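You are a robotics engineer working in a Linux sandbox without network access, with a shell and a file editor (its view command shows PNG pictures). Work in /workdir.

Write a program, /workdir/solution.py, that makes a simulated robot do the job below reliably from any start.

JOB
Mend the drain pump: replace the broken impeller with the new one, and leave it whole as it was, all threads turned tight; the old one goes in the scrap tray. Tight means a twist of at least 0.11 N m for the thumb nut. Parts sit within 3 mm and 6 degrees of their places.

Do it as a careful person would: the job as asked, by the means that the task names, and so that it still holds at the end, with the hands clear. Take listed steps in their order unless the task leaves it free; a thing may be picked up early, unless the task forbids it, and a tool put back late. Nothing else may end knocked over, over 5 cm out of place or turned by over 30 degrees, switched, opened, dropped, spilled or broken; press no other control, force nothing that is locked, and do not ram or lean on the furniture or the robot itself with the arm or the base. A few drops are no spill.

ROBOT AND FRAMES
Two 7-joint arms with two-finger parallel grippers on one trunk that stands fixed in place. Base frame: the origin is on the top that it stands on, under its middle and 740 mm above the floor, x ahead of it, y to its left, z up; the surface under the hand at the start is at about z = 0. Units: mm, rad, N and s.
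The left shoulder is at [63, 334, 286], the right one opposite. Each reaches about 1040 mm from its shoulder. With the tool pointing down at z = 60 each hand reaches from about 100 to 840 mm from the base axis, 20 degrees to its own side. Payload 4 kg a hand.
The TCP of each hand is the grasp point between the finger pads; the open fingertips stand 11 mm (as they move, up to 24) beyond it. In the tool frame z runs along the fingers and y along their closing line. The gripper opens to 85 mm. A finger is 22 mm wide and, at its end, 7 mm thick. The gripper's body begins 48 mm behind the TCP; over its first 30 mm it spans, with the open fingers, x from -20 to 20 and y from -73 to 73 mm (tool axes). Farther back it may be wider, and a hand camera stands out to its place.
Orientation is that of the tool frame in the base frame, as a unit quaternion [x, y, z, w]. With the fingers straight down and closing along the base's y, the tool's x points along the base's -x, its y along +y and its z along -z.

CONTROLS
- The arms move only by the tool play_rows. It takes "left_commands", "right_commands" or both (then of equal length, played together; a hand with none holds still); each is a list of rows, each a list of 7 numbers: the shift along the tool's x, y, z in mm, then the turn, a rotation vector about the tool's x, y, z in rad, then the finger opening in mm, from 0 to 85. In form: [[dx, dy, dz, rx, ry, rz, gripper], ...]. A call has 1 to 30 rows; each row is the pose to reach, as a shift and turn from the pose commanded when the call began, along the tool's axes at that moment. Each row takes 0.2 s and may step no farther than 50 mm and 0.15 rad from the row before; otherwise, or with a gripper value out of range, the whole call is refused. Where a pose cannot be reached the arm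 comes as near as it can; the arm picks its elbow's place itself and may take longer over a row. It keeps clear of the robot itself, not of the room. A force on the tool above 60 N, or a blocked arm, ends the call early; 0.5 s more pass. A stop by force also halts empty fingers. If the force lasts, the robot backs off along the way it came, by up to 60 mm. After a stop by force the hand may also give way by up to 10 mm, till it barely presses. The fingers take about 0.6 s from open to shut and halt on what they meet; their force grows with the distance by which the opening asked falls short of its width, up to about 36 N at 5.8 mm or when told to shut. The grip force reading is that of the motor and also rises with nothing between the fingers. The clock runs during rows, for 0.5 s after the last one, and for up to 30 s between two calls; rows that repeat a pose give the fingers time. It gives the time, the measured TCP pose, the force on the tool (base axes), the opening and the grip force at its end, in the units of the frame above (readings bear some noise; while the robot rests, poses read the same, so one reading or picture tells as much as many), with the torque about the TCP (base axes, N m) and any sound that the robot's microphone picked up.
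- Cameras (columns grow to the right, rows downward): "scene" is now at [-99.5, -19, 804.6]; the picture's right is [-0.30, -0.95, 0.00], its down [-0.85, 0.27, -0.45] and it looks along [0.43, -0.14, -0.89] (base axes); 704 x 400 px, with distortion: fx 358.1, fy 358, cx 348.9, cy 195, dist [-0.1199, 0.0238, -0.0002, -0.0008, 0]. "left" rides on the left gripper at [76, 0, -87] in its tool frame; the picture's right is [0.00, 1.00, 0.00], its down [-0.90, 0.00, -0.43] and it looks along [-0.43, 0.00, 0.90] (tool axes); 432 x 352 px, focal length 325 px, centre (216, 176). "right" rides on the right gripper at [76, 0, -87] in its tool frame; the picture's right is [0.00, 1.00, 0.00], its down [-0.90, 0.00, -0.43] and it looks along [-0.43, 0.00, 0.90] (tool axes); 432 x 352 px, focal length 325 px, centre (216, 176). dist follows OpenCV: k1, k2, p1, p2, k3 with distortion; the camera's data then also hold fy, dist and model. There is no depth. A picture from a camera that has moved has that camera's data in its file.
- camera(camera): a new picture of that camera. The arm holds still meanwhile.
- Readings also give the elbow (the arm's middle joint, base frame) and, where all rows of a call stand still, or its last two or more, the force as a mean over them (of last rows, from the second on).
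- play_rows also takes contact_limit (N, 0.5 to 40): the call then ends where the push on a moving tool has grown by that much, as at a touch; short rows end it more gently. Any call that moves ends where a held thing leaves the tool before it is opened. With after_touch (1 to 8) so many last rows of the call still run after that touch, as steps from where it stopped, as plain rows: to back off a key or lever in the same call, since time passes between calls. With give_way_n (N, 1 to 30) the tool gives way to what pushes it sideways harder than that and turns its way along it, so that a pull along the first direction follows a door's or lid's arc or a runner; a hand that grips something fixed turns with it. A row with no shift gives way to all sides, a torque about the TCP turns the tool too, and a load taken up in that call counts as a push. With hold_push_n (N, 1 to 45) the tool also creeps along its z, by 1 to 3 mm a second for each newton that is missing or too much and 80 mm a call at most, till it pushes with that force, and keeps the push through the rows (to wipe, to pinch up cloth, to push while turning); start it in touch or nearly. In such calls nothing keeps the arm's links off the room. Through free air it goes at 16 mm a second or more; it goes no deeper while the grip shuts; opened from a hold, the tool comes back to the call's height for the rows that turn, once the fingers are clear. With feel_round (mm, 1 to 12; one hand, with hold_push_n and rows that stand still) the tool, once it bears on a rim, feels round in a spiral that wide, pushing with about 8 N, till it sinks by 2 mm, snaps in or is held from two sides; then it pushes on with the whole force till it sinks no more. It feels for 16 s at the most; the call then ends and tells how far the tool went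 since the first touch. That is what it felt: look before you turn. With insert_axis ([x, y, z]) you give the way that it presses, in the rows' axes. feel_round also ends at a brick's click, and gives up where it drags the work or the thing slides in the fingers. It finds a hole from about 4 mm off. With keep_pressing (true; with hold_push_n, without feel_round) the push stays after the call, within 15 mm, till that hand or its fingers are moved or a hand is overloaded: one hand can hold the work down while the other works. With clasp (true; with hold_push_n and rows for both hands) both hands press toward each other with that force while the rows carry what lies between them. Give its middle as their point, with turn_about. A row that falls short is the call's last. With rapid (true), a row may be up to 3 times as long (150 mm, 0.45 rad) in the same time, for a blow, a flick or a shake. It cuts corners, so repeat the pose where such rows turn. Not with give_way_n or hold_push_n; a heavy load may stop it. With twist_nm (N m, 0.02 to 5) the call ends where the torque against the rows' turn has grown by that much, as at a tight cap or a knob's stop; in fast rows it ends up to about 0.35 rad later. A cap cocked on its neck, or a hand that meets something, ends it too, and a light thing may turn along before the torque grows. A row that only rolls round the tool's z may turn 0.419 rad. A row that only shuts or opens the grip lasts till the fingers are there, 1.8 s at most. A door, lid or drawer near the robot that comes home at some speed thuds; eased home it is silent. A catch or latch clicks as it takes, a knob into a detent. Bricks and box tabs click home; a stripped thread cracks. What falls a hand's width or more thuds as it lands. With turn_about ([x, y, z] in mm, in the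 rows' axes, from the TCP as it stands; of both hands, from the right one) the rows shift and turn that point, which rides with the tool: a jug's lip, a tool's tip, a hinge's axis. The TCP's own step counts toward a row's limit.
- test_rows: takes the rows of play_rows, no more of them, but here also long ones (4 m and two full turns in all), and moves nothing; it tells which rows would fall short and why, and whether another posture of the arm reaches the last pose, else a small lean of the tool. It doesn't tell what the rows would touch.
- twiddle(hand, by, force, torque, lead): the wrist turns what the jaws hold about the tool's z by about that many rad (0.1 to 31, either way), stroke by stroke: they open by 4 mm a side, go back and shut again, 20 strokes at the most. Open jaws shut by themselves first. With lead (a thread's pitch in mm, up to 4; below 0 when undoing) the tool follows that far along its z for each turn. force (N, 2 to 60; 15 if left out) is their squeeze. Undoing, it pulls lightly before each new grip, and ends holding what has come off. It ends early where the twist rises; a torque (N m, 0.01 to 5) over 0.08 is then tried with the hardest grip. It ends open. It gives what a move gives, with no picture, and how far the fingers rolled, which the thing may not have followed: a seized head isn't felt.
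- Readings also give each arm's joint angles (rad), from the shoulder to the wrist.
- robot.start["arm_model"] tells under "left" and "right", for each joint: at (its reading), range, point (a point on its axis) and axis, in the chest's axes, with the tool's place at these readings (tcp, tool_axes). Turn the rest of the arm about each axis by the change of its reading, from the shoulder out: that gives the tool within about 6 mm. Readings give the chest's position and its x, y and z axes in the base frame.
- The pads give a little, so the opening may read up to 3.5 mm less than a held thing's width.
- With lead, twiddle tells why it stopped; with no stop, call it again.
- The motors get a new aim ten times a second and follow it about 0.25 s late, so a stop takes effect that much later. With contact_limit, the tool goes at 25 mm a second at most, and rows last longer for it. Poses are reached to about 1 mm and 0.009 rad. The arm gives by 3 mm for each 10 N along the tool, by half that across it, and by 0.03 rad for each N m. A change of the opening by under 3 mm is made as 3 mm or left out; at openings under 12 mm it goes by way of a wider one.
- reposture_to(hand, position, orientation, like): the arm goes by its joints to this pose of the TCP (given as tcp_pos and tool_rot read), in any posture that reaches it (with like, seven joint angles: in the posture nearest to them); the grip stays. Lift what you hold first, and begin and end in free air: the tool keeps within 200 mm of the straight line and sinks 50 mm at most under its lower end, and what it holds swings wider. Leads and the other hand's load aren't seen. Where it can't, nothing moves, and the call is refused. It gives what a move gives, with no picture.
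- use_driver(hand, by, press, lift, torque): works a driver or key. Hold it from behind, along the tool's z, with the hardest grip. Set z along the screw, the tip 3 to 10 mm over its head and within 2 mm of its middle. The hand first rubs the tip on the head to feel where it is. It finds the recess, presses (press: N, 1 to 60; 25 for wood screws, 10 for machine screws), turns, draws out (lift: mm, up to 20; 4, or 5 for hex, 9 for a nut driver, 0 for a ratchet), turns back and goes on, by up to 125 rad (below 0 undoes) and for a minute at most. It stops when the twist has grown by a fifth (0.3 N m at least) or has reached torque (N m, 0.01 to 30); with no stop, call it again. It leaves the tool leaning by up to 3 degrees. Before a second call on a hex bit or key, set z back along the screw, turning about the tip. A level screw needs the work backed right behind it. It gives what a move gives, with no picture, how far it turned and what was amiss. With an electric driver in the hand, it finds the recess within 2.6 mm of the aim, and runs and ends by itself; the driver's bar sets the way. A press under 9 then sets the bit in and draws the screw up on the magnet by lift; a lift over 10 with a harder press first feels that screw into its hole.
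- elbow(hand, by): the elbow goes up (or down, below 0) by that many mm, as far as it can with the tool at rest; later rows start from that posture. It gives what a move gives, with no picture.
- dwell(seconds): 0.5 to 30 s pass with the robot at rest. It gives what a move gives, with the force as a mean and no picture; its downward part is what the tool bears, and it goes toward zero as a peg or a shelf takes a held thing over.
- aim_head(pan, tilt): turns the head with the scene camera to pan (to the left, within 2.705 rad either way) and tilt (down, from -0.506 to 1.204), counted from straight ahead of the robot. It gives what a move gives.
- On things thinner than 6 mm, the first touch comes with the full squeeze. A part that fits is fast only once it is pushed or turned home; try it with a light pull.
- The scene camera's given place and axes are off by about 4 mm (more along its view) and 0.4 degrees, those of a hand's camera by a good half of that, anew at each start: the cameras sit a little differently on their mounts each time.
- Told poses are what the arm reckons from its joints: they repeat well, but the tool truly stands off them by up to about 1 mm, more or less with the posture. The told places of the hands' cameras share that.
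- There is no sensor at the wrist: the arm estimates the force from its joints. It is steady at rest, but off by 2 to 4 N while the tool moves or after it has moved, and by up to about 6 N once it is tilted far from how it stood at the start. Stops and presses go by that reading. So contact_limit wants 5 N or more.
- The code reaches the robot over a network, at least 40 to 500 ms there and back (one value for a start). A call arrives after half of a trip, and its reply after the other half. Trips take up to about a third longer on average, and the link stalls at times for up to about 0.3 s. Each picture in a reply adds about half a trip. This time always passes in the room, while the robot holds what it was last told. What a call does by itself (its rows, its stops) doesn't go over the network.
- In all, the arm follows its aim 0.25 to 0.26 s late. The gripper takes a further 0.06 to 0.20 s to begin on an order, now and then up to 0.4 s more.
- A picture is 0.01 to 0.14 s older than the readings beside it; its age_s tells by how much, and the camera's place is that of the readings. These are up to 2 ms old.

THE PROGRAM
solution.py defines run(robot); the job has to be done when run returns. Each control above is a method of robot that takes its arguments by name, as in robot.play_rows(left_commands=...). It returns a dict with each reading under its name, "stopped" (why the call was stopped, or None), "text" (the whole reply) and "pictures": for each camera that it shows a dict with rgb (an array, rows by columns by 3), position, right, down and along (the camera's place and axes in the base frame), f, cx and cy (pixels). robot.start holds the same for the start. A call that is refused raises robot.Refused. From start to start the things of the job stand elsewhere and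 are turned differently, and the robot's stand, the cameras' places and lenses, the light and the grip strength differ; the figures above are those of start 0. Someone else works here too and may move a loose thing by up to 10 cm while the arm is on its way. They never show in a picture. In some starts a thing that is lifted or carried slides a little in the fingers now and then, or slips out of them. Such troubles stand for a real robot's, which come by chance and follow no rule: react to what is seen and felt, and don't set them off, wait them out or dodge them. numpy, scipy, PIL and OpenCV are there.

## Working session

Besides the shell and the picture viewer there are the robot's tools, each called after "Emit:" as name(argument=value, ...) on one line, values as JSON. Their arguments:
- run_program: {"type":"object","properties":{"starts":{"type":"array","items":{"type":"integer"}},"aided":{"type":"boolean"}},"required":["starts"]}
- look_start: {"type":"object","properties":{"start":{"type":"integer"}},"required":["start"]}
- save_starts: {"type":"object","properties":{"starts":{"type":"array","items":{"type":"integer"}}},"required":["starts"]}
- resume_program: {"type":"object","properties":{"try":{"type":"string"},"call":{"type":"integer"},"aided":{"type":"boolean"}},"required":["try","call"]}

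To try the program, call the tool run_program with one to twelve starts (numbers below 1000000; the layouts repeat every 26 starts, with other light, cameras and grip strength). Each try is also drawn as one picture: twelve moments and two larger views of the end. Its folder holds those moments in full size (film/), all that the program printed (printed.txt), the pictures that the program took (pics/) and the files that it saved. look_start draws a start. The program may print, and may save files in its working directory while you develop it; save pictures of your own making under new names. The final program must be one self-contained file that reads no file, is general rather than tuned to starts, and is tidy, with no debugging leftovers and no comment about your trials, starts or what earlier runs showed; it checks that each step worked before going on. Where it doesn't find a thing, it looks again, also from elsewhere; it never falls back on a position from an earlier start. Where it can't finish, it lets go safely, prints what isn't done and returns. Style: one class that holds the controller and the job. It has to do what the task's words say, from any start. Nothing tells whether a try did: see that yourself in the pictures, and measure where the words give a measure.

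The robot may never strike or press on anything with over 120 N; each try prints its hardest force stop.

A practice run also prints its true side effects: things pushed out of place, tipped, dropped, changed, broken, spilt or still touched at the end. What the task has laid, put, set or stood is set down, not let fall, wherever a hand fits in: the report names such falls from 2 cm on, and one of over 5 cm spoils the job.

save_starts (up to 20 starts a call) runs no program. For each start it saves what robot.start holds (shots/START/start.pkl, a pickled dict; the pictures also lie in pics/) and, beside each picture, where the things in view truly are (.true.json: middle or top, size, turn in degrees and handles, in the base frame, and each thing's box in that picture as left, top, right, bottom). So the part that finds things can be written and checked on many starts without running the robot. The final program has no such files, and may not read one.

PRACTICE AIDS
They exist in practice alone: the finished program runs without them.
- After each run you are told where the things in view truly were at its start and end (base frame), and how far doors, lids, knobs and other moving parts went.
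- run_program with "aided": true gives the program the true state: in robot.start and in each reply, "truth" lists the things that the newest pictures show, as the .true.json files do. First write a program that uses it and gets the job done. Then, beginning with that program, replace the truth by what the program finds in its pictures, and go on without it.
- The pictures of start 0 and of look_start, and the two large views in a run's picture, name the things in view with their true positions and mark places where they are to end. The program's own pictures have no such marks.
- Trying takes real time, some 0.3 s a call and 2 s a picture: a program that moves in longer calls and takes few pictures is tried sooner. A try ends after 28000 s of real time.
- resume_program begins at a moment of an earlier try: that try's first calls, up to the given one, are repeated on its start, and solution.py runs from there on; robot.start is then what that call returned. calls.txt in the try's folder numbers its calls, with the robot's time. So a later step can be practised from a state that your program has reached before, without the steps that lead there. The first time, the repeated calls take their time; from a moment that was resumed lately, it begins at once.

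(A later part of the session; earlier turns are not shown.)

```bash
cd /workdir && ls dev dev/src && cat dev/src/a_head.py dev/src/b_vision.py
```

```text
dev:
a.png
b.png
build.sh
col.py
dims.pkl
dims.py
drift.sh
e1.py
e10.py
e11.py
e12.py
e2.py
e3.py
e4.py
e5.py
e6.py
e7.py
e8.py
e9.py
geo.py
kin.py
lay.py
lg.sh
lib.py
m0.png
m1.png
m2.png
mk.sh
mk1.txt
mk2.txt
mk3.txt
mock.py
mock0.png
mock1.png
mock10.png
mock11.png
mock12.png
mock13.png
mock14.png
mock17.png
mock18.png
mock19.png
mock2.png
mock20.png
mock21.png
mock22.png
mock23.png
mock24.png
mock25.png
mock3.png
mock4.png
mock5.png
mock6.png
mont.py
pic.py
rp.py
rv.py
src
t1.py
t2.py
t3.py
t4.py
t5.py
t6.py
t7.py
tail.py
tv.py
vis.py
x1.py

dev/src:
a_head.py
b_vision.py
c_arm.py
d_plan.py
e_find.py
f_handle.py
g_pump.py
h_job.py
"""Mends the drain pump: takes it apart, swaps the impeller and puts it together again.

Poses are 4 x 4 matrices in the base frame (mm, rad). A part's own frame lies in the middle of its
underside, with z up; the pump's x points at the stud opposite the spout.
"""
import re
from types import SimpleNamespace as Record

import cv2
import numpy as np
from numpy.linalg import inv, norm
from scipy.spatial.transform import Rotation

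_, ACROSS, UP = np.eye(3)
TURN = 2 * np.pi


def frame(at=(0, 0, 0), turn=(0, 0, 0)):
    """Poses from positions and rotation vectors, either of which may be a stack."""
    at, turn = np.broadcast_arrays(np.array(at, float), np.array(turn, float))
    pose = np.zeros(at.shape[:-1] + (4, 4))
    pose[..., :3, :3] = Rotation.from_rotvec(turn.reshape(-1, 3).copy()).as_matrix().reshape(at.shape + (3,))
    pose[..., :3, 3], pose[..., 3, 3] = at, 1
    return pose


def upright(at=(0, 0, 0), yaw=0.0):
    return frame(at, np.multiply.outer(yaw, UP))


def raised(pose, by):
    return frame(np.multiply.outer(by, UP)) @ pose


def pitched(angle):
    return frame(turn=np.multiply.outer(angle, ACROSS))


def drawn_back(tool, by):
    return tool @ frame(-by * UP)


def carry(pose, points):
    return points @ np.swapaxes(pose[..., :3, :3], -1, -2) + pose[..., None, :3, 3]


def rotvec(pose):
    return Rotation.from_matrix(pose[..., :3, :3].reshape(-1, 3, 3)).as_rotvec().reshape(pose.shape[:-2] + (3,))


def yaw_of(pose):
    return np.arctan2(-pose[..., 0, 1], pose[..., 1, 1])


def tilt_of(pose):
    return np.arccos(np.clip(abs(pose[..., 2, 2]), 0, 1))


def apart(one, other):
    """The level distance between poses."""
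    return norm(one[..., :2, 3] - other[..., :2, 3], axis=-1)


def circle(radius, z, at=(0, 0)):
    angles = np.linspace(0, TURN, 8 * int(2 + radius / 6), endpoint=False)
    return np.c_[at[0] + radius * np.cos(angles), at[1] + radius * np.sin(angles), np.full(len(angles), z)]


def drum(radius, low, high, at=(0, 0)):
    return np.r_[circle(radius, low, at), circle(radius, high, at)]


def bar(near, far, width, low, high, yaw=0.0):
    corners = [(x, y, z) for z in (low, high) for x in (near, far) for y in (-width / 2, width / 2)]
    return carry(upright(yaw=yaw), np.array(corners, float))


def block(low, high, radius=0.0, half=(0, 0), at=(0, 0)):
    """An upright obstacle: a rectangle widened by a radius, between two heights."""
    return frame((*at, (low + high) / 2)), np.array([*half, (high - low) / 2]), radius


# The robot.
SHOULDER = {'left': np.array([60, 330, 285.7]), 'right': np.array([60, -330, 285.7])}
SIDE = {'left': 1, 'right': -1}
OTHER = {'left': 'right', 'right': 'left'}
UPPER_ARM, FOREARM, WRIST = 420.8, 314.3, 309.5
DOWN = np.diag([-1.0, 1.0, -1.0, 1.0])
CAMERA = frame((76, 0, -87), (0, -np.radians(25.5), 0)) @ upright(yaw=TURN / 4)
FINGERTIP = (20, 28, 40, 50, 54, 70, 85), (24.1, 23.9, 22.8, 21.1, 20.3, 16.5, 11)
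TRUNK = [block(0, 150, 58), block(0, 850, 0, (95, 45), (-135, 0))]
TRUNK += [block(0, 350, 60, at=shoulder[:2]) for shoulder in SHOULDER.values()]
REACH = 246, 728
TWIST = np.radians([45, 315])
READY, RAISED = (0.04, 0, 1.46, 0, 1.64, 0), (-0.2, 0, 1.0, 0, 1.2, 0)
YAWS = np.radians(np.arange(0, 360, 15))
LEANS = np.radians([0, 8, -8, 15, -15, 22, -22, 29, -29])
OPEN, SHUT = 85, 0
STAND_OFF = 55
TIGHT = 0.17

# The things: convex solids and rings to find them by, blocks to keep clear of, and how to hold them.
ARMS = np.radians([0, 115, -115])
STUDS = 50 * np.c_[np.cos(ARMS), np.sin(ARMS)]
STUD_TOP, SHAFT_TOP, THREAD_START, PITCH = 109, 79, 102, 1.0
VANES = [bar(7, 20.1, 1.9, 3, 13, (k + 0.5) * TURN / 6) for k in range(6)]
TRAY_RIM = np.concatenate([circle(9, 26, (x, y)) for x in (-31, 31) for y in (-41, 41)])
PUMP = Record(
    solids=[bar(-59.5, 59.5, 148.6, 10, 10.3), drum(60.6, 54.4, 62), drum(2.6, 62, SHAFT_TOP)]
    + [drum(2.8, 62, 89, at) for at in STUDS]
    + [np.r_[drum(3, 96, 107, at), circle(2, STUD_TOP, at)] for at in STUDS],
    rings=[circle(22.7, 62.9), circle(26.7, 62.9), circle(2.35, SHAFT_TOP)] + [circle(2, STUD_TOP, at) for at in STUDS],
    blocks=[block(0, 12, 2, (60, 75)), block(0, 110, 62)],
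    core=58, face=62, radius=75, period=TURN)
CHAMBER = Record(
    solids=[drum(26.8, 0, 28), drum(9.9, -60, -25, (0, 14))[:, [2, 0, 1]]]
    + [drum(9.3, 0, 6.4, at) for at in STUDS] + [bar(22, 48, 14.5, 0, 6.4, yaw) for yaw in ARMS],
    rings=[circle(26.8, 28), circle(11.8, 28)] + [circle(3.3, 6.4, at) for at in STUDS],
    blocks=[block(0, 28, 61)],
    core=26, face=22, radius=61, period=TURN,
    entry=STUD_TOP, width=54, opening=68, tips=19, grips=np.radians([0, 180, 20, 160, 200, -20, 45, 135, 225, -45]))
COVER = Record(
    solids=[drum(27, 0, 6), np.r_[drum(14.2, 6, 36), circle(15.8, 32.3)]]
    + [drum(9.3, 0, 6, at) for at in STUDS] + [bar(22, 48, 14.9, 0, 6, yaw) for yaw in ARMS],
    rings=[circle(14.1, 36), circle(11.3, 36)] + [circle(3.25, 6, at) for at in STUDS],
    blocks=[block(0, 7, 60), block(0, 36, 27)],
    core=26, face=10, radius=60, period=TURN,
    entry=STUD_TOP, width=30, opening=46, tips=16.5, grips=YAWS)
IMPELLER = Record(
    solids=[drum(20.2, 0, 3), drum(6.9, 3, 21)] + VANES,
    rings=[circle(6.9, 21), circle(3.1, 21)] + [vane[4:] for vane in VANES],
    blocks=[block(0, 21, 22)],
    core=19, face=7, radius=21, period=TURN / 6,
    entry=SHAFT_TOP, width=40, opening=54, tips=0.7, grips=np.radians(np.arange(0, 360, 60)))
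NUT = Record(
    solids=[drum(10.3, 5, 16)], rings=[circle(3.2, 16)], blocks=[block(0, 16, 12)],
    core=10, face=13, radius=11, period=0,
    entry=STUD_TOP, width=21, opening=31, tips=4.2, grips=YAWS)
TRAY = Record(
    solids=[np.r_[TRAY_RIM, TRAY_RIM * (0.95, 0.95, 0)]], rings=[TRAY_RIM],
    blocks=[block(0, 27, 2, *wall) for side in (1, -1) for wall in (((0, 48), (38 * side, 0)), ((38, 0), (0, 48 * side)))],
    core=42, face=13, radius=64, period=TURN / 2, floor=4)
LEAFLET = Record(slope=np.radians(30), length=305, width=420, foot=193)

# How far a fit may move a pose: along x, y, z, and about them.
STANDING = np.array([4, 4, 0.01, 1e-4, 1e-4, 0.1])
HELD = np.array([4, 4, 0.05, 1e-3, 1e-3, 0.1])
FREE = np.array([4, 4, 4, 0.1, 0.1, 0.1])
GOOD_FIT = 0.36

# The top-down map of the table.
CELL = 3
GRID = np.stack(np.meshgrid(np.arange(-600, 1000, CELL), np.arange(-1000, 1000, CELL), [0], indexing='ij'),
                -1)[:, :, 0].astype(float)


class PumpRepair:
    """The controller of the two arms and the job that they do."""

    def __init__(self, robot):
        def thing(name, shape, colour, seat=None, place='pump'):
            return Record(name=name, shape=shape, colour=colour, seat=seat, place=place, pose=None, hold=None,
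                          taker=None)

        self.robot = robot
        self.reading = robot.start
        self.hand = self.main = self.held = None
        self.grip = OPEN
        self.bias = {hand: np.zeros(3) for hand in SIDE}
        self.lens = {}
        self.pump = thing('pump', PUMP, 'dark', place='table')
        self.tray = thing('scrap tray', TRAY, 'red', place='table')
        self.old = thing('broken impeller', IMPELLER, 'brown', upright((0, 0, 64)))
        self.new = thing('new impeller', IMPELLER, 'pale', upright((0, 0, 64)), 'table')
        self.chamber = thing('pump chamber', CHAMBER, 'grey', upright((0, 0, 62)))
        self.cover = thing('inlet cover', COVER, 'pale', upright((0, 0, 90)))
        self.nuts = [thing(f'thumb nut {k + 1}', NUT, 'blue', upright((*at, 96))) for k, at in enumerate(STUDS)]
        self.things = [self.pump, self.tray, self.old, self.new, self.chamber, self.cover, *self.nuts]
        self.fixtures = list(TRUNK)
        self.bare = np.zeros(GRID.shape[:2], bool)
        self.table = np.ones(GRID.shape[:2], bool)

    # ------------------------------------------------------------------ pictures

    def look(self, camera=None):
        camera = camera or self.hand
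        view = self.develop(self.robot.camera(camera=camera)['pictures'][camera], camera)
        if camera in SIDE:
            self.bias[camera] = view.tool[:3, 3] - self.reading[camera + '_tcp_pos']
        return view

    def develop(self, picture, camera):
        """Turns a picture into a pinhole view with its edge directions and colour classes."""
        rgb = picture['rgb'].astype(np.float32)
        centre = np.array([picture['cx'], picture['cy']]) - 0.5
        if 'dist' in picture:
            matrix = np.array([[picture['f'], 0, centre[0]], [0, picture['fy'], centre[1]], [0, 0, 1]])
            pinhole = np.array([[picture['f'], 0, centre[0]], [0, picture['f'], centre[1]], [0, 0, 1]])
            rgb = cv2.undistort(rgb, matrix, np.array(picture['dist'], float), None, pinhole)
        told = np.eye(4)
        told[:3] = np.c_[picture['right'], picture['down'], picture['along'], picture['position']]
        image = cv2.GaussianBlur(rgb, (0, 0), 0.7)
        slope = (cv2.Sobel(image, -1, 1, 0) + 1j * cv2.Sobel(image, -1, 0, 1)) / 8
        edges = (slope ** 2).sum(2) / ((abs(slope) ** 2).sum(2) + 16)
        edges = cv2.GaussianBlur(edges.real, (0, 0), 0.9) + 1j * cv2.GaussianBlur(edges.imag, (0, 0), 0.9)
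        red, light, blue = np.log(image + 6).transpose(2, 0, 1)
        red, blue = red - light, blue - light
        green = (red + blue < -0.14) & (red < 0.12) & (blue < -0.08)
        light = light - np.median(light[green] if green.any() else light)
        plain = ~green & (red < 0.2) & (blue - red < 0.15)
        colours = dict(green=green, blue=blue - red > 0.2, red=(red > 0.45) & (blue > -0.45),
                       brown=(red > 0.2) & (red < 0.45) & (blue < -0.28), pale=plain & (light > -0.4),
                       grey=plain & (light > -1.1), dark=plain & (light < -0.35))
        view = Record(image=image, edges=edges, colours=colours, focal=picture['f'], centre=centre, fingers=[],
                      camera=told @ self.lens.get(camera, np.eye(4)),
                      doubt=np.array([0, 0, 0 if camera in self.lens else 4, 0, 0, 0]))
        if camera in SIDE:
            view.tool = told @ inv(CAMERA)
            view.fingers = [carry(view.tool, solid) for solid in self.fingers(self.reading[camera + '_gripper_width'])]
        return view

    @staticmethod
    def fingers(width):
        """Convex solids that cover the fingers and their links, in the tool frame."""
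        tip, inner = np.interp(width, *FINGERTIP), width / 2
        pad = (inner - 1, tip + 1), (inner + 8, tip + 1), (inner - 1, tip - 45), (inner + 24, tip - 45)
        link = (inner + 3, tip - 40), (inner + 24, tip - 40), (inner + 3, -62), (75, -62), (62, tip - 55)
        return [np.array([(x, side * y, z) for x in (-half, half) for y, z in section])
                for side in (1, -1) for half, section in ((12, pad), (20, link))]

    @staticmethod
    def project(view, points, camera=None):
        camera = view.camera if camera is None else camera
        local = (points - camera[:3, 3]) @ camera[:3, :3]
        return view.focal * local[..., :2] / np.maximum(local[..., 2:], 5) + view.centre

    @staticmethod
    def sample(image, pixels, outside=0):
        column, row = np.moveaxis(np.round(pixels).astype(int), -1, 0)
        inside = (column > 1) & (row > 1) & (column < image.shape[1] - 2) & (row < image.shape[0] - 2)
        return np.where(inside, image[row * inside, column * inside], outside)

    # ------------------------------------------------------------------ fitting outlines

    def pose_of(self, part):
        if part.place == 'pump':
            return None if self.pump.pose is None else self.pump.pose @ part.seat
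        return self.tool() @ part.hold if part.place == 'hand' else part.pose

    def body(self, part, what):
        """A thing's solids or rings in its own frame; the pump's include those of the parts on it."""
        own = list(getattr(part.shape, what))
        if part is self.pump:
            own += [carry(other.seat, piece) for other in self.things if other.place == 'pump'
                    for piece in getattr(other.shape, what)]
        return own

    def heights(self, view, part, pose):
        """For each pixel, the top of the highest known solid in it."""
        solids = [carry(pose, solid) for solid in self.body(part, 'solids')]
        for other in self.things:
            counted = other is part or (other.place == 'pump' and part is self.pump)
            if not counted and other is not self.tray and self.pose_of(other) is not None:
                solids += [carry(self.pose_of(other), solid) for solid in other.shape.solids]
        layers = sorted(((solid[:, 2].max(), solid) for solid in solids), key=lambda layer: layer[0])
        heights = np.full(view.image.shape[:2], -50, np.float32)
        for top, solid in layers + [(999, finger) for finger in view.fingers]:
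            hull = cv2.convexHull(np.round(16 * self.project(view, solid).clip(-4000, 4000)).astype(np.int32))
            cv2.fillConvexPoly(heights, hull, float(top), shift=4)
        return heights

    def outline(self, view, part, pose, only_round=False):
        """Points on the thing's visible edges, in its own frame, with the edges' normals in the picture."""
        heights = self.heights(view, part, pose)
        points, normals = [np.zeros((0, 3))], [np.zeros((0, 2))]
        for what, step_down in (('solids', 0.3), ('rings', -0.3)):
            for piece in self.body(part, what):
                radii = norm(piece[:, :2], axis=1)
                if only_round and (len(piece) <= 8 or np.ptp(radii) > 2):
                    continue
                placed = carry(pose, piece)
                top, pixels = placed[:, 2].max(), self.project(view, placed)
                first = cv2.convexHull(pixels.astype(np.float32), returnPoints=False)[:, 0]
                second = np.roll(first, -1)
                sides = pixels[second] - pixels[first]
                lengths = norm(sides, axis=1) + 1e-9
                ends = np.cumsum(lengths)
                along = np.linspace(0, ends[-1], int(np.clip(ends[-1] / 2.5, 10, 400)), endpoint=False)
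                side = np.searchsorted(ends, along, 'right')
                back = ((ends[side] - along) / lengths[side])[:, None]
                spots = pixels[second[side]] - back * sides[side]
                outward = sides[side][:, ::-1] * (1, -1) / lengths[side, None]
                seen = ((self.sample(heights, spots - 2.5 * outward, 999) < top + 0.3)
                        & (self.sample(heights, spots + 2.5 * outward, 999) < top - step_down))
                points.append((back * piece[first[side]] + (1 - back) * piece[second[side]])[seen])
                normals.append(outward[seen])
        return np.concatenate(points), np.concatenate(normals)

    def slide(self, view, part, pose, reach, only_round=False):
        """The level shift of the pose that lays the outline best along the picture's edges, and its score."""
        points, normals = self.outline(view, part, pose, only_round)
        step = 2 * norm(pose[:3, 3] + part.shape.face * UP - view.camera[:3, 3]) / view.focal
        steps = step * np.arange(-np.ceil(reach / step), np.ceil(reach / step) + 1)
        shifts = np.stack(np.meshgrid(steps, steps, [0]), -1).reshape(-1, 3)
        edges = self.sample(view.edges, self.project(view, carry(pose, points) + shifts[:, None]))
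        scores = (edges @ (normals @ (1, -1j)) ** 2).real / (len(points) + 15)
        return frame(shifts[scores.argmax()]) @ pose, scores.max()

    def edge_marks(self, view, part, pose, reach):
        """The outline's points, and where along its normals the picture's edges really lie."""
        points, normals = self.outline(view, part, pose)
        if not len(points):
            return points, normals, np.zeros(0), np.zeros(0)
        pixels = self.project(view, carry(pose, points))
        steps = np.arange(-reach - 1, reach + 1.01, 0.5)
        probes = (pixels[:, None] + steps[:, None] * normals[:, None]).astype(np.float32)
        profile = cv2.remap(view.image, probes, None, cv2.INTER_LINEAR, borderMode=cv2.BORDER_REPLICATE)
        slope = norm(profile[:, 2:] - profile[:, :-2], axis=2)
        before, here, after = slope[:, :-2], slope[:, 1:-1], slope[:, 2:]
        merit = here * (here >= before) * (here >= after) * np.exp(-(steps[2:-2] / reach) ** 2)
        best = np.arange(len(points)), merit.argmax(1)
        bend = np.minimum(before[best] - 2 * here[best] + after[best], -1e-3)
        offsets = steps[2:-2][best[1]] + np.clip(0.25 * (before[best] - after[best]) / bend, -0.5, 0.5)
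        return points, normals, (pixels * normals).sum(1) + offsets, np.minimum(here[best] / 20, 1) * merit.any(1)

    def fit(self, views, part, guess, spread, starts=None):
        """Refines a pose on the edges of one or more views; gives it and the correction of their camera."""
        scale, change = np.r_[spread, views[0].doubt], np.zeros(12)

        def moved(change):
            shift, turn, lens_shift, lens_turn = (change * scale).reshape(4, 3)
            return frame(guess[:3, 3] + shift, turn) @ frame(-guess[:3, 3]) @ guess, frame(lens_shift, lens_turn)

        def misfit(change):
            pose, lens = moved(change)
            return np.concatenate([
                weights * ((self.project(view, carry(pose, points), view.camera @ lens) * normals).sum(1) - targets)
                for view, (points, normals, targets, weights) in zip(views, marks)])

        for reach in (4, 3, 2, 1.5, 1.5):
            pose, lens = moved(change)
            marks = [self.edge_marks(Record(**{**vars(view), 'camera': view.camera @ lens}), part, start, reach)
                     for view, start in zip(views, starts or [pose] * len(views))]
            errors = misfit(change)
            slopes = np.stack([misfit(change + nudge) - errors for nudge in 1e-3 * np.eye(12)], 1) / 1e-3
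            step = np.zeros(12)
            for softness in (20 if starts else 2, 1, 0.5, 0.3, 0.3):
                trust = slopes.T / (1 + ((errors + slopes @ step) / (softness * reach)) ** 2)
                step = -np.linalg.solve(trust @ slopes + 4 * np.eye(12), trust @ errors + 4 * change)
            change, starts = change + step, None
        return moved(change)

    def match(self, view, part, guess, reach=5, spin=False, spread=STANDING):
        """The pose near the guess (with spin, at any yaw) that fits the picture best, and how well it does."""
        pose = guess
        if part is not self.tray:
            pose, reach = self.slide(view, part, guess, reach, only_round=spin)[0], 1
        if spin or part is self.tray:
            count = int(spin * part.shape.period * part.shape.radius / 2.6) + 1
            yaws = (np.arange(count) - count // 2) * part.shape.period / count
            pose = max((self.slide(view, part, pose @ upright(yaw=yaw), reach) for yaw in yaws),
                       key=lambda found: found[1])[0]
        pose, lens = self.fit([view], part, pose, spread)
        return pose, self.slide(Record(**{**vars(view), 'camera': view.camera @ lens}), part, pose, 0)[1]

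    # ------------------------------------------------------------------ finding things

    def from_above(self, view, colour, height):
        """A colour class of the view, laid out on the map as if it lay at that height."""
        return self.sample(view.colours[colour], self.project(view, GRID + height * UP))

    def hints(self, views, part):
        """Places with a patch of the thing's colour and size, those amid bare table first."""
        def mean(mask, inner, outer):
            steps = CELL * np.arange(-(outer // CELL), outer // CELL + 1)
            radii = np.hypot(steps, steps[:, None])
            ring = np.float32((radii >= inner) & (radii <= outer))
            return cv2.filter2D(np.float32(mask), -1, ring / ring.sum())

        shape, response = part.shape, 0
        for view in views:
            inside = mean(self.from_above(view, part.colour, shape.face), 0, shape.core)
            around = mean(self.from_above(view, 'green', shape.face), shape.radius + 6, shape.radius + 21)
            response = np.maximum(response, inside * (around + 0.5 * (part.colour in ('red', 'blue'))) * self.table)
        found = []
        while response.max() > 0.2 and len(found) < 6:
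            at = GRID[np.unravel_index(response.argmax(), response.shape)]
            response[norm(GRID - at, axis=2) < shape.radius + 15] = 0
            found.append(upright(at))
        return [hint for hint in found if not self.taken(part, hint)]

    def taken(self, part, pose):
        """Whether a place is that of the pump or of another thing that looks the same."""
        return any(other is not part and other.place == 'table' and other.pose is not None
                   and apart(pose, other.pose) < other.shape.core + 5
                   for other in self.things if other is self.pump or other.colour == part.colour)

    def recognise(self, view, part):
        """Finds a thing that stands on the table, where it was last seen or else anywhere in the view."""
        found = [] if part.pose is None else [self.match(view, part, part.pose, 8, spin=part is not self.pump)]
        if not found or found[0][1] < GOOD_FIT + 0.12 or not self.coloured(view, part, found[0][0]):
            found += [self.match(view, part, hint, 6 + part.shape.core / 2, spin=True)
                      for hint in self.hints([view], part)]
        found = [(pose, score) for pose, score in found if score > GOOD_FIT and self.coloured(view, part, pose)]
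        if found:
            part.pose = max(found, key=lambda candidate: candidate[1])[0]
        return bool(found)

    def coloured(self, view, part, pose):
        face = carry(pose, circle(0.7 * part.shape.core, part.shape.face))
        return self.sample(view.colours[part.colour], self.project(view, face)).mean() > 0.2

    def check_hold(self, view):
        """Measures how the held part lies in the fingers; it may have slid since it was taken."""
        part = self.held
        pose, score = self.match(view, part, self.pose_of(part), 2, spread=HELD)
        guesses = [raised(pose, -drop) for drop in (0, 3, 6)]
        slid, better = max((self.match(view, part, guess, 6, spread=FREE) for guess in guesses),
                           key=lambda found: found[1])
        if better > score + 0.08:
            pose, score = slid, better
        if score > GOOD_FIT - 0.1:
            part.hold = inv(view.tool) @ pose

    def rise_of(self, view, part):
        """How far a part stands above its seat in the pump, or None if it is not there."""
        seat = self.pump.pose @ part.seat
        pose = max((raised(seat, rise) for rise in range(-2, 50)), key=lambda pose: self.slide(view, part, pose, 0)[1])
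        pose, score = self.match(view, part, pose, 0, spread=FREE * (0.01, 0.01, 1, 1, 1, 1))
        if score > GOOD_FIT - 0.1 and self.coloured(view, part, pose):
            return pose[2, 3] - seat[2, 3] + 10 * tilt_of(pose)
        return None

    def looks_bare(self, view, pose, radius):
        """Whether the table is bare round a place, as far as the hand and its load let it be seen."""
        pixels = self.project(view, GRID[norm(GRID - pose[:3, 3] * (1, 1, 0), axis=2) < radius])
        hidden = cv2.dilate(self.heights(view, self.held, self.pose_of(self.held)), np.ones((13, 13))) > 0
        return self.sample(~view.colours['green'] & ~hidden, pixels).sum() * CELL ** 2 < 120

    def map_table(self, views):
        """Marks where the table lies, and where it was seen to be bare."""
        for view in views:
            self.bare |= self.from_above(view, 'green', 0).astype(bool)
        bare = cv2.morphologyEx(self.bare.astype(np.uint8), cv2.MORPH_CLOSE, np.ones((3, 3)))
        wide = cv2.morphologyEx(bare, cv2.MORPH_OPEN, np.ones((17, 17)))
        if not wide.any():
            raise RuntimeError('the table is not to be seen')
        self.table = cv2.fillConvexPoly(np.zeros_like(wide), cv2.convexHull(cv2.findNonZero(wide)), 1) > 0
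        self.bare = (bare > 0) & self.table

    def map_walls(self):
        """Walls may stand along the back and the ends of the table."""
        top = carry(inv(self.pump.pose), GRID[self.table])
        (_, right, _), (back, left, _) = top.min(0), top.max(0)
        for at in (back + 1000, 0), (0, left + 1000), (0, right - 1000):
            centre, half, radius = block(0, 1500, 0, (1000, 1000), at)
            self.fixtures.append((self.pump.pose @ centre, half, radius))

    def map_leaflet(self, views):
        """Fits the leaning board: pale just inside its border and not just outside."""
        def border(margin):
            across, upward = LEAFLET.width / 2 + margin, np.linspace(0, LEAFLET.length, 12)
            flat = [(0, side * across, up) for side in (-1, 1) for up in upward[1:-1]]
            flat += [(0, y, up) for y in np.linspace(-190, 190, 14) for up in (-margin, LEAFLET.length + margin)]
            return carry(pitched(LEAFLET.slope), np.array(flat))

        def best(around, reach, step, yaws, margin):
            steps = np.arange(-reach, reach + 1, step)
            shifts = np.stack(np.meshgrid(steps, steps, [0]), -1).reshape(-1, 3)
            poses = np.concatenate([around @ upright(shifts, yaw) for yaw in yaws])
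            fits = 0
            for view in views:
                inner, outer = (self.sample(view.colours['pale'], self.project(view, carry(poses, border(side))), edge)
                                for side, edge in ((-margin, False), (margin, True)))
                fits = fits | inner & ~outer
            return poses[fits.sum(1).argmax()], fits.mean(1).max()

        pose, _ = best(self.pump.pose @ frame((240, 0, 0)), 240, 12, np.radians(np.arange(-40, 41, 4)), 10)
        pose, score = best(pose, 15, 3, np.radians(np.arange(-4, 5)), 5)
        if score > 0.3:
            for lean, (centre, half, radius) in (
                    (LEAFLET.slope, block(0, LEAFLET.length + 12, 12, (0, LEAFLET.width / 2))),
                    (0, block(0, 10, 5, (LEAFLET.foot / 2, LEAFLET.width / 2), (LEAFLET.foot / 2, 0)))):
                self.fixtures.append((pose @ pitched(lean) @ centre, half, radius))
```

```bash
cd /workdir && cat dev/src/c_arm.py dev/src/d_plan.py dev/src/e_find.py
```

```text
    # ------------------------------------------------------------------ moving an arm

    def tool(self):
        return frame(np.add(self.reading[self.hand + '_tcp_pos'], self.bias[self.hand]),
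                     Rotation.from_quat(self.reading[self.hand + '_tool_rot']).as_rotvec())

    def width(self):
        return self.reading[self.hand + '_gripper_width']

    def send(self, rows, **options):
        """Plays rows; tells whether they were stopped. A part that leaves the fingers raises InterruptedError."""
        self.reading = self.robot.play_rows(**{self.hand + '_commands': np.array(rows, float).tolist()}, **options)
        self.grip = rows[-1][6]
        stopped = self.reading['stopped'] or ''
        if self.held and ('left the tool' in stopped or self.width() < self.held.shape.width / 2):
            raise InterruptedError
        return bool(stopped)

    def rows_to(self, poses):
        """Rows that lead from where the tool stands through the poses."""
        steps, rows, last = inv(self.tool()) @ poses, [], np.zeros(3)
        for step, turn in zip(steps, rotvec(steps)):
            windings = np.outer(1 + TURN * np.arange(-1, 2) / max(norm(turn), 1e-9), turn)
            last = windings[norm(windings - last, axis=1).argmin()]
            rows.append([*step[:3, 3], *last, self.grip])
        return rows

    def rows_in_reach(self, rows):
        text = self.robot.test_rows(**{self.hand + '_commands': np.array(rows, float).tolist()})['text']
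        short = re.search(r'fall short: row (\d+)', text)
        return int(short.group(1)) - 1 if short else len(rows)

    def move(self, *waypoints, step=35, **options):
        """Goes straight from pose to pose; tells whether it was stopped."""
        poses = [self.tool()]
        for waypoint in waypoints:
            change = inv(poses[-1]) @ waypoint
            shift, turn = change[:3, 3], rotvec(change)
            shares = np.linspace(0, 1, int(max(norm(shift) / step, norm(turn) / 0.12)) + 2)[1:, None]
            poses += list(poses[-1] @ frame(shares * shift, shares * turn))
        return self.follow(np.array(poses[1:]), **options)

    def follow(self, poses, **options):
        for chunk in np.array_split(poses, (len(poses) + 19) // 20):
            if norm((inv(self.tool()) @ chunk[0])[:3, 3]) > 49 or norm(rotvec(inv(self.tool()) @ chunk[0])) > 0.149:
                return True
            if self.send(self.rows_to(chunk), **options):
                return True
        return False

    def lower(self, goal, pushes):
        """Sinks onto a pose with growing pushes; gives the height that is left."""
        for push in pushes:
            self.move(raised(goal, -1.5 - 0.3 * push), step=4, contact_limit=push)
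            gap = self.tool()[2, 3] - goal[2, 3]
            if gap < 1.5:
                break
        return gap

    def squeeze(self, part):
        """Shuts the fingers; tells whether they hold something as wide as the part."""
        self.send([[0, 0, 0, 0, 0, 0, SHUT]])
        return abs(self.width() - part.shape.width) < 4

    def release(self, opening, back):
        """Opens the fingers and draws them straight back."""
        self.held = None
        self.send([[0, 0, -share * back, 0, 0, 0, opening] for share in (0, 0, 0.1, 0.3, 0.6, 1)])

    def swing(self, hand, *postures):
        """Takes an arm by its joints through postures, each a bearing and the six further angles."""
        side = SIDE[hand]
        joints = np.array(self.reading[hand + '_joint angles'])
        for bearing, angles in postures:
            start, end = joints, np.array([-side * bearing, *angles])
            count = int((abs(end - start) * (1, 1, 1, 1, 1, 1, 0.4)).max() / 0.5) + 1
            for joints in np.linspace(start, end, count + 1)[1:]:
                roll, pitch = side * joints[::2] * (-1, 1, 1, 1), joints[1::2]
                pose = frame(SHOULDER[hand])
                for link, length in enumerate((UPPER_ARM, FOREARM, WRIST)):
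                    pose = pose @ upright(yaw=roll[link]) @ pitched(pitch[link]) @ frame(length * UP)
                pose = pose @ upright(yaw=roll[3] + np.pi)
                self.reading = self.robot.reposture_to(
                    hand=hand, position=pose[:3, 3].tolist(), like=joints.tolist(),
                    orientation=Rotation.from_matrix(pose[:3, :3]).as_quat().tolist())
                if self.reading['stopped']:
                    raise RuntimeError(f'the {hand} arm met something on its way')

    def stowage(self, hand):
        """The bearing of the pump from an arm, and how far the arm leans away from it while it waits."""
        x, y, _ = self.pump.pose[:3, 3] - SHOULDER[hand]
        return np.arctan2(y, x), 0.55 if np.hypot(x, y) < 400 else 0.2

    def stow(self, hand):
        bearing, lean = self.stowage(hand)
        x, y, _ = self.reading[hand + '_tcp_pos'] - SHOULDER[hand]
        self.swing(hand, (np.arctan2(y, x), RAISED), (bearing, (-lean, 0, lean + 0.2, 0, 1.0, 0)))

    def use(self, hand):
        """Brings an arm out; the other one waits upright."""
        if hand != self.hand:
            if self.hand:
                if not self.travel(self.polar_pose(self.hand, np.array([self.stowage(self.hand)[0], 330, 420, np.pi, 0, 0]))):
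                    raise RuntimeError(f'the {self.hand} arm cannot make way')
                self.stow(self.hand)
            bearing = self.stowage(hand)[0]
            self.swing(hand, (bearing, RAISED), (bearing, READY))
            self.hand, self.grip = hand, OPEN

    # ------------------------------------------------------------------ keeping clear

    @staticmethod
    def polar(hand, poses):
        """Tool poses as the wrist's bearing and radius, the tool's height, its twist and its lean."""
        wrist = drawn_back(poses, WRIST)[..., :3, 3] - SHOULDER[hand]
        bearing = np.arctan2(wrist[..., 1], wrist[..., 0])
        turn = upright(yaw=-bearing) @ poses @ DOWN
        lean = np.cross(UP, turn[..., :3, 2]) / np.sinc(tilt_of(turn) / np.pi)[..., None]
        twist = yaw_of(frame(turn=-lean) @ turn) % TURN
        return np.stack([bearing, norm(wrist[..., :2], axis=-1), poses[..., 2, 3], twist, lean[..., 0], lean[..., 1]], -1)

    @staticmethod
    def polar_pose(hand, states):
        """The tool poses of polar states, with the wrist drawn into its reach."""
        bearing, radius, height, twist, *lean = np.moveaxis(states, -1, 0)
        turn = frame(turn=np.stack([*lean, 0 * twist], -1)) @ upright(yaw=twist) @ DOWN
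        rise = height - WRIST * turn[..., 2, 2] - SHOULDER[hand][2]
        radius = np.clip(radius, *(np.sqrt(np.maximum(reach ** 2 - rise ** 2, 0)) for reach in REACH))
        wrist = frame(np.stack([np.minimum(radius, 885 - 0.75 * rise), 0 * radius, rise], -1))
        return upright(SHOULDER[hand], bearing) @ wrist @ drawn_back(turn, -WRIST)

    @staticmethod
    def hanging(hand, at):
        """Tool poses straight down at given places, with the wrist in the middle of its range."""
        x, y, _ = np.moveaxis(at - SHOULDER[hand], -1, 0)
        return upright(at, np.arctan2(-y, -x)) @ DOWN

    def obstacles(self, hand, ignore):
        other = OTHER[hand]
        bearing, lean = self.stowage(other)
        centre, half, radius = block(0, UPPER_ARM + 50, 55)
        blocks = self.fixtures + [(upright(SHOULDER[other], bearing) @ pitched(-lean) @ centre, half, radius)]
        for thing in self.things:
            pose = self.pose_of(thing)
            skipped = thing is self.held or thing is ignore or (thing.place == 'pump' and ignore is self.pump)
            if pose is not None and not skipped:
                blocks += [(pose @ centre, half, radius) for centre, half, radius in thing.shape.blocks]
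        return blocks

    def balls(self, opening):
        """Spheres (x, y, z, radius) that stand for the hand and its load, in the tool frame."""
        tip, inner, link = np.interp(opening, *FINGERTIP), opening / 2, 39 + 16 * opening / OPEN
        half = [(x, inner + 3.5, tip - 4, 4) for x in (-7, 7)] + [(x, inner + 5, tip - 17, 6) for x in (-6, 6)]
        half += [(0, inner + 9, tip - 34, 13), (0, link, -52, 18), (0, link, -80, 18), (74, 10, -90, 14)]
        balls = [(x, side * y, z, radius) for side in (1, -1) for x, y, z, radius in half] + [(50, 0, -100, 22)]
        balls += [(0, 0, z, 45) for z in np.linspace(-90, -WRIST, 6)]
        if self.held:
            balls += [(*at, 0) for at in carry(self.held.hold, circle(self.held.shape.radius, 1)[::4])]
        return np.array(balls)

    def room(self, hand, poses, opening, ignore=None):
        """For each tool pose, how far the arm and its load are from the things and from the limits of its joints."""
        bearing, radius = self.polar(hand, poses)[:, :2].T
        wrist = drawn_back(poses, WRIST)[:, :3, 3]
        rise = wrist[:, 2] - SHOULDER[hand][2]
        span = np.hypot(radius, rise)
        within = span.clip(*REACH)
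        lift = np.arctan2(radius, rise) - np.arccos((UPPER_ARM ** 2 + within ** 2 - FOREARM ** 2) / (2 * UPPER_ARM * within))
        bend = np.arccos((within ** 2 - UPPER_ARM ** 2 - FOREARM ** 2) / (2 * UPPER_ARM * FOREARM))
        elbow = upright(SHOULDER[hand], bearing) @ pitched(lift) @ frame(UPPER_ARM * UP) @ pitched(bend)
        bent = inv(elbow) @ poses
        way = np.where(bent[:, 0, 2] < 0, -1, 1)
        angles = (np.arctan2(bent[:, 1, 2], way * bent[:, 0, 2]), np.arccos(bent[:, 2, 2].clip(-1, 1)),
                  np.arctan2(bent[:, 2, 1], way * bent[:, 2, 0]))
        room = np.min([span - REACH[0], REACH[1] - span, bearing * 100 + 295, 295 - bearing * 100]
                      + [100 * (limit - abs(angle)) for limit, angle in zip((1.3, 1.95, 2.4), angles)], 0)
        balls = self.balls(opening)
        forearm = wrist[:, None] + np.linspace(0.15, 1, 6)[:, None] * (elbow[:, :3, 3] - wrist)[:, None]
        points = np.concatenate([carry(poses, balls[:, :3]), forearm], 1)
        sizes = np.r_[balls[:, 3], [45] * 6]
        for centre, half, radius in self.obstacles(hand, ignore):
            beyond = abs((points - centre[:3, 3]) @ centre[:3, :3]) - half
            level = norm(beyond[..., :2].clip(0), axis=-1) - radius
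            distance = np.hypot(level.clip(0), beyond[..., 2].clip(0)) + np.maximum(level, beyond[..., 2]).clip(None, 0)
            room = np.minimum(room, (distance - sizes).min(1))
        return room

    def ways(self, goal):
        """Free ways up, across and down to a pose as rows of poses, the clearest and shortest first."""
        start, end = self.polar(self.hand, np.array([self.tool(), goal]))
        wound = np.pi - SIDE[self.hand] * self.reading[self.hand + '_joint angles'][6]
        start[3] += TURN * np.round((wound - start[3]) / TURN)
        found = []
        for height in np.unique(np.maximum((0, 175, 260, 335, 410), max(start[2], end[2]))):
            for radius in None, 190, 260, 340, 430, 530:
                corners = np.array([start, start, start, end, end, end])
                corners[1:5, 2] = height
                if radius:
                    corners[2:4, 1] = radius
                states = np.concatenate([np.linspace(one, other, count) for one, other, count
                                         in zip(corners, corners[1:], (8, 10, 36, 10, 8))])
                poses = self.polar_pose(self.hand, states)
                steps = inv(poses[:-1]) @ poses[1:]
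                rows = np.maximum(norm(steps[:, :3, 3], axis=1) / 38, norm(rotvec(steps), axis=1) / 0.12) + 1e-6
                room = self.room(self.hand, poses, max(self.grip, self.width()))
                if room.min() > min(0, room[0], room[-1]) - 1.5:
                    marks = np.linspace(0, rows.sum(), int(rows.sum()) + 2)[1:]
                    spaced = np.stack([np.interp(marks, np.r_[0, rows.cumsum()], column) for column in states.T], 1)
                    found.append((rows @ (1 + ((25 - room[1:]).clip(0) / 8) ** 2), spaced))
        return [self.polar_pose(self.hand, states) for _, states in sorted(found, key=lambda way: way[0])[:3]]

    def travel(self, goal, *beyond):
        """Goes to a pose if it, and any beyond it, can be reached; tells whether the tool is there."""
        for way in self.ways(goal):
            trial = self.rows_to(np.array([*way[::-(len(way) // 29 + 1)][::-1], *beyond]))
            if self.rows_in_reach(trial) == len(trial):
                return not self.follow(way) and norm((inv(self.tool()) @ goal)[:3, 3]) < 12
        return False

    def go_over(self, goals, stand_off, opening, ignore=None, costs=0, hands=None):
        """Picks the best of many tool poses and travels to stand off from it; gives it, or None if none will do."""
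        hovers = drawn_back(goals, stand_off)
        for hand in hands or [self.hand]:
            room = np.minimum(self.room(hand, goals, opening, ignore), self.room(hand, hovers, opening, ignore))
            twist, lean = self.polar(hand, goals)[:, 3], tilt_of(goals)
            merit = room.clip(None, 20) - costs - 14 * (lean > 0.07) - 20 * lean - 2 * abs(twist - np.pi)
            if hand == self.hand:
                merit -= 2 * abs(twist - self.polar(hand, self.tool())[3])
            merit[room < 0] = -np.inf
            for _ in range(min(10, np.isfinite(merit).sum())):
                best = merit.argmax()
                self.use(hand)
                self.grip = SHUT if self.held else opening
                if self.travel(hovers[best], goals[best]):
                    return goals[best]
                merit -= 8 * (apart(goals, goals[best]) < 80) * (1 + (abs(twist - twist[best]) < 0.4))
                merit[best] = -np.inf
        return None

    def free_rolls(self):
        """How far the tool can roll either way where it stands."""
        ends = []
        for limit in self.polar(self.hand, self.tool())[3] - TWIST[::-1]:
            rolls = np.linspace(0, limit, 31)
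            room = self.room(self.hand, self.tool() @ upright(yaw=rolls[1:]), NUT.opening, self.pump)
            clear = min(np.cumprod(room > -10).sum(), self.rows_in_reach([[0, 0, 0, 0, 0, roll, self.grip] for roll in rolls[1:]]))
            ends.append(rolls[clear])
        return min(ends[0] + 0.05, 0), max(ends[1] - 0.05, 0)

    # ------------------------------------------------------------------ looking for things

    def survey(self):
        views = []
        for pan in sorted((-1.6, -0.55, 0.55, 1.6), reverse=bool(self.reading['head pan, tilt'][0] > 0)):
            self.reading = self.robot.aim_head(pan=pan, tilt=1.2)
            views.append(self.look('scene'))
        return views

    def places_to_look(self, part):
        """Where a thing may be: at its last place, where the head sees its colour, or where the head sees nothing."""
        near = self.pump.pose if part.pose is None else part.pose
        if part.pose is not None:
            yield near
        views = self.survey()
        yield from self.hints(views, part)
        green = np.any([self.from_above(view, 'green', 0) for view in views], 0)
        size = 2 * (part.shape.core // CELL) - 1
        hidden = GRID[cv2.erode(np.uint8(self.table & ~green), np.ones((size, size))) > 0]
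        while len(hidden):
            at = hidden[norm(hidden - near[:3, 3], axis=1).argmin()]
            hidden = hidden[norm(hidden - at, axis=1) > 100]
            yield upright(at)

    def find(self, part):
        """Searches the table for a thing with the hands' cameras."""
        if self.held:
            self.lay(self.held)
            if self.held:
                return
        for place in self.places_to_look(part):
            aims = (upright(place[:3, 3] * (1, 1, 0), YAWS[::2, None]) @ pitched(LEANS) @ DOWN).reshape(-1, 4, 4)
            hands = [self.hand, OTHER[self.hand]]
            if self.go_over(drawn_back(aims, 200), 0, OPEN, hands=hands) is not None and self.recognise(self.look(), part):
                return
        raise RuntimeError(f'the {part.name} is not to be found')

    def observe(self, thing):
        """Looks at a thing under the hand; where it is not there, searches for it and gives None."""
        view = self.look()
        if self.held:
            self.check_hold(view)
        if self.recognise(view, thing):
            return view
        self.find(thing)
        return None

    def get_ready(self):
        """Finds the pump, raises the arms, maps the table and calibrates the working hand's camera."""
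        views = [self.develop(self.robot.start['pictures']['scene'], 'scene')]
        self.map_table(views)
        if not self.recognise(views[0], self.pump):
            views += self.survey()
            self.map_table(views)
            if not any(self.recognise(view, self.pump) for view in views[1:]):
                raise RuntimeError('the pump is not to be found')
        self.main = 'left' if self.pump.pose[1, 3] < 0 else 'right'
        for hand in OTHER[self.main], self.main:
            self.stow(hand)
        views += self.survey()
        self.map_table(views)
        self.map_walls()
        self.map_leaflet(views)
        for thing in self.tray, self.new:
            thing.pose = next(iter(self.hints(views, thing)), None)
        self.use(self.main)
        self.calibrate()

    def calibrate(self):
        """Finds how the camera really sits on the hand, from views of the pump with the wrist turned differently."""
        views, poses = [], []
        for twist, height in (180, 260), (60, 190), (300, 190), (180, 190), (120, 220), (240, 220):
            goals = upright(self.pump.pose[:3, 3] + height * UP, YAWS) @ DOWN
            costs = 30 * abs(self.polar(self.hand, goals)[:, 3] - np.radians(twist))
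            view = self.go_over(goals, 0, OPEN, costs=costs) is not None and self.observe(self.pump)
            if view and self.hand == self.main:
                views, poses = zip(*[(seen, pose) for seen, pose in zip([*views, view], [*poses, self.pump.pose])
                                     if apart(pose, self.pump.pose) < 20])
            self.use(self.main)
            if len(views) == 4:
                views[0].doubt = np.array([2, 2, 4, 0.004, 0.004, 0.004])
                self.pump.pose, self.lens[self.main] = self.fit(views, self.pump, self.pump.pose, STANDING, poses)
                return
        raise RuntimeError('the pump cannot be seen from enough sides')
```

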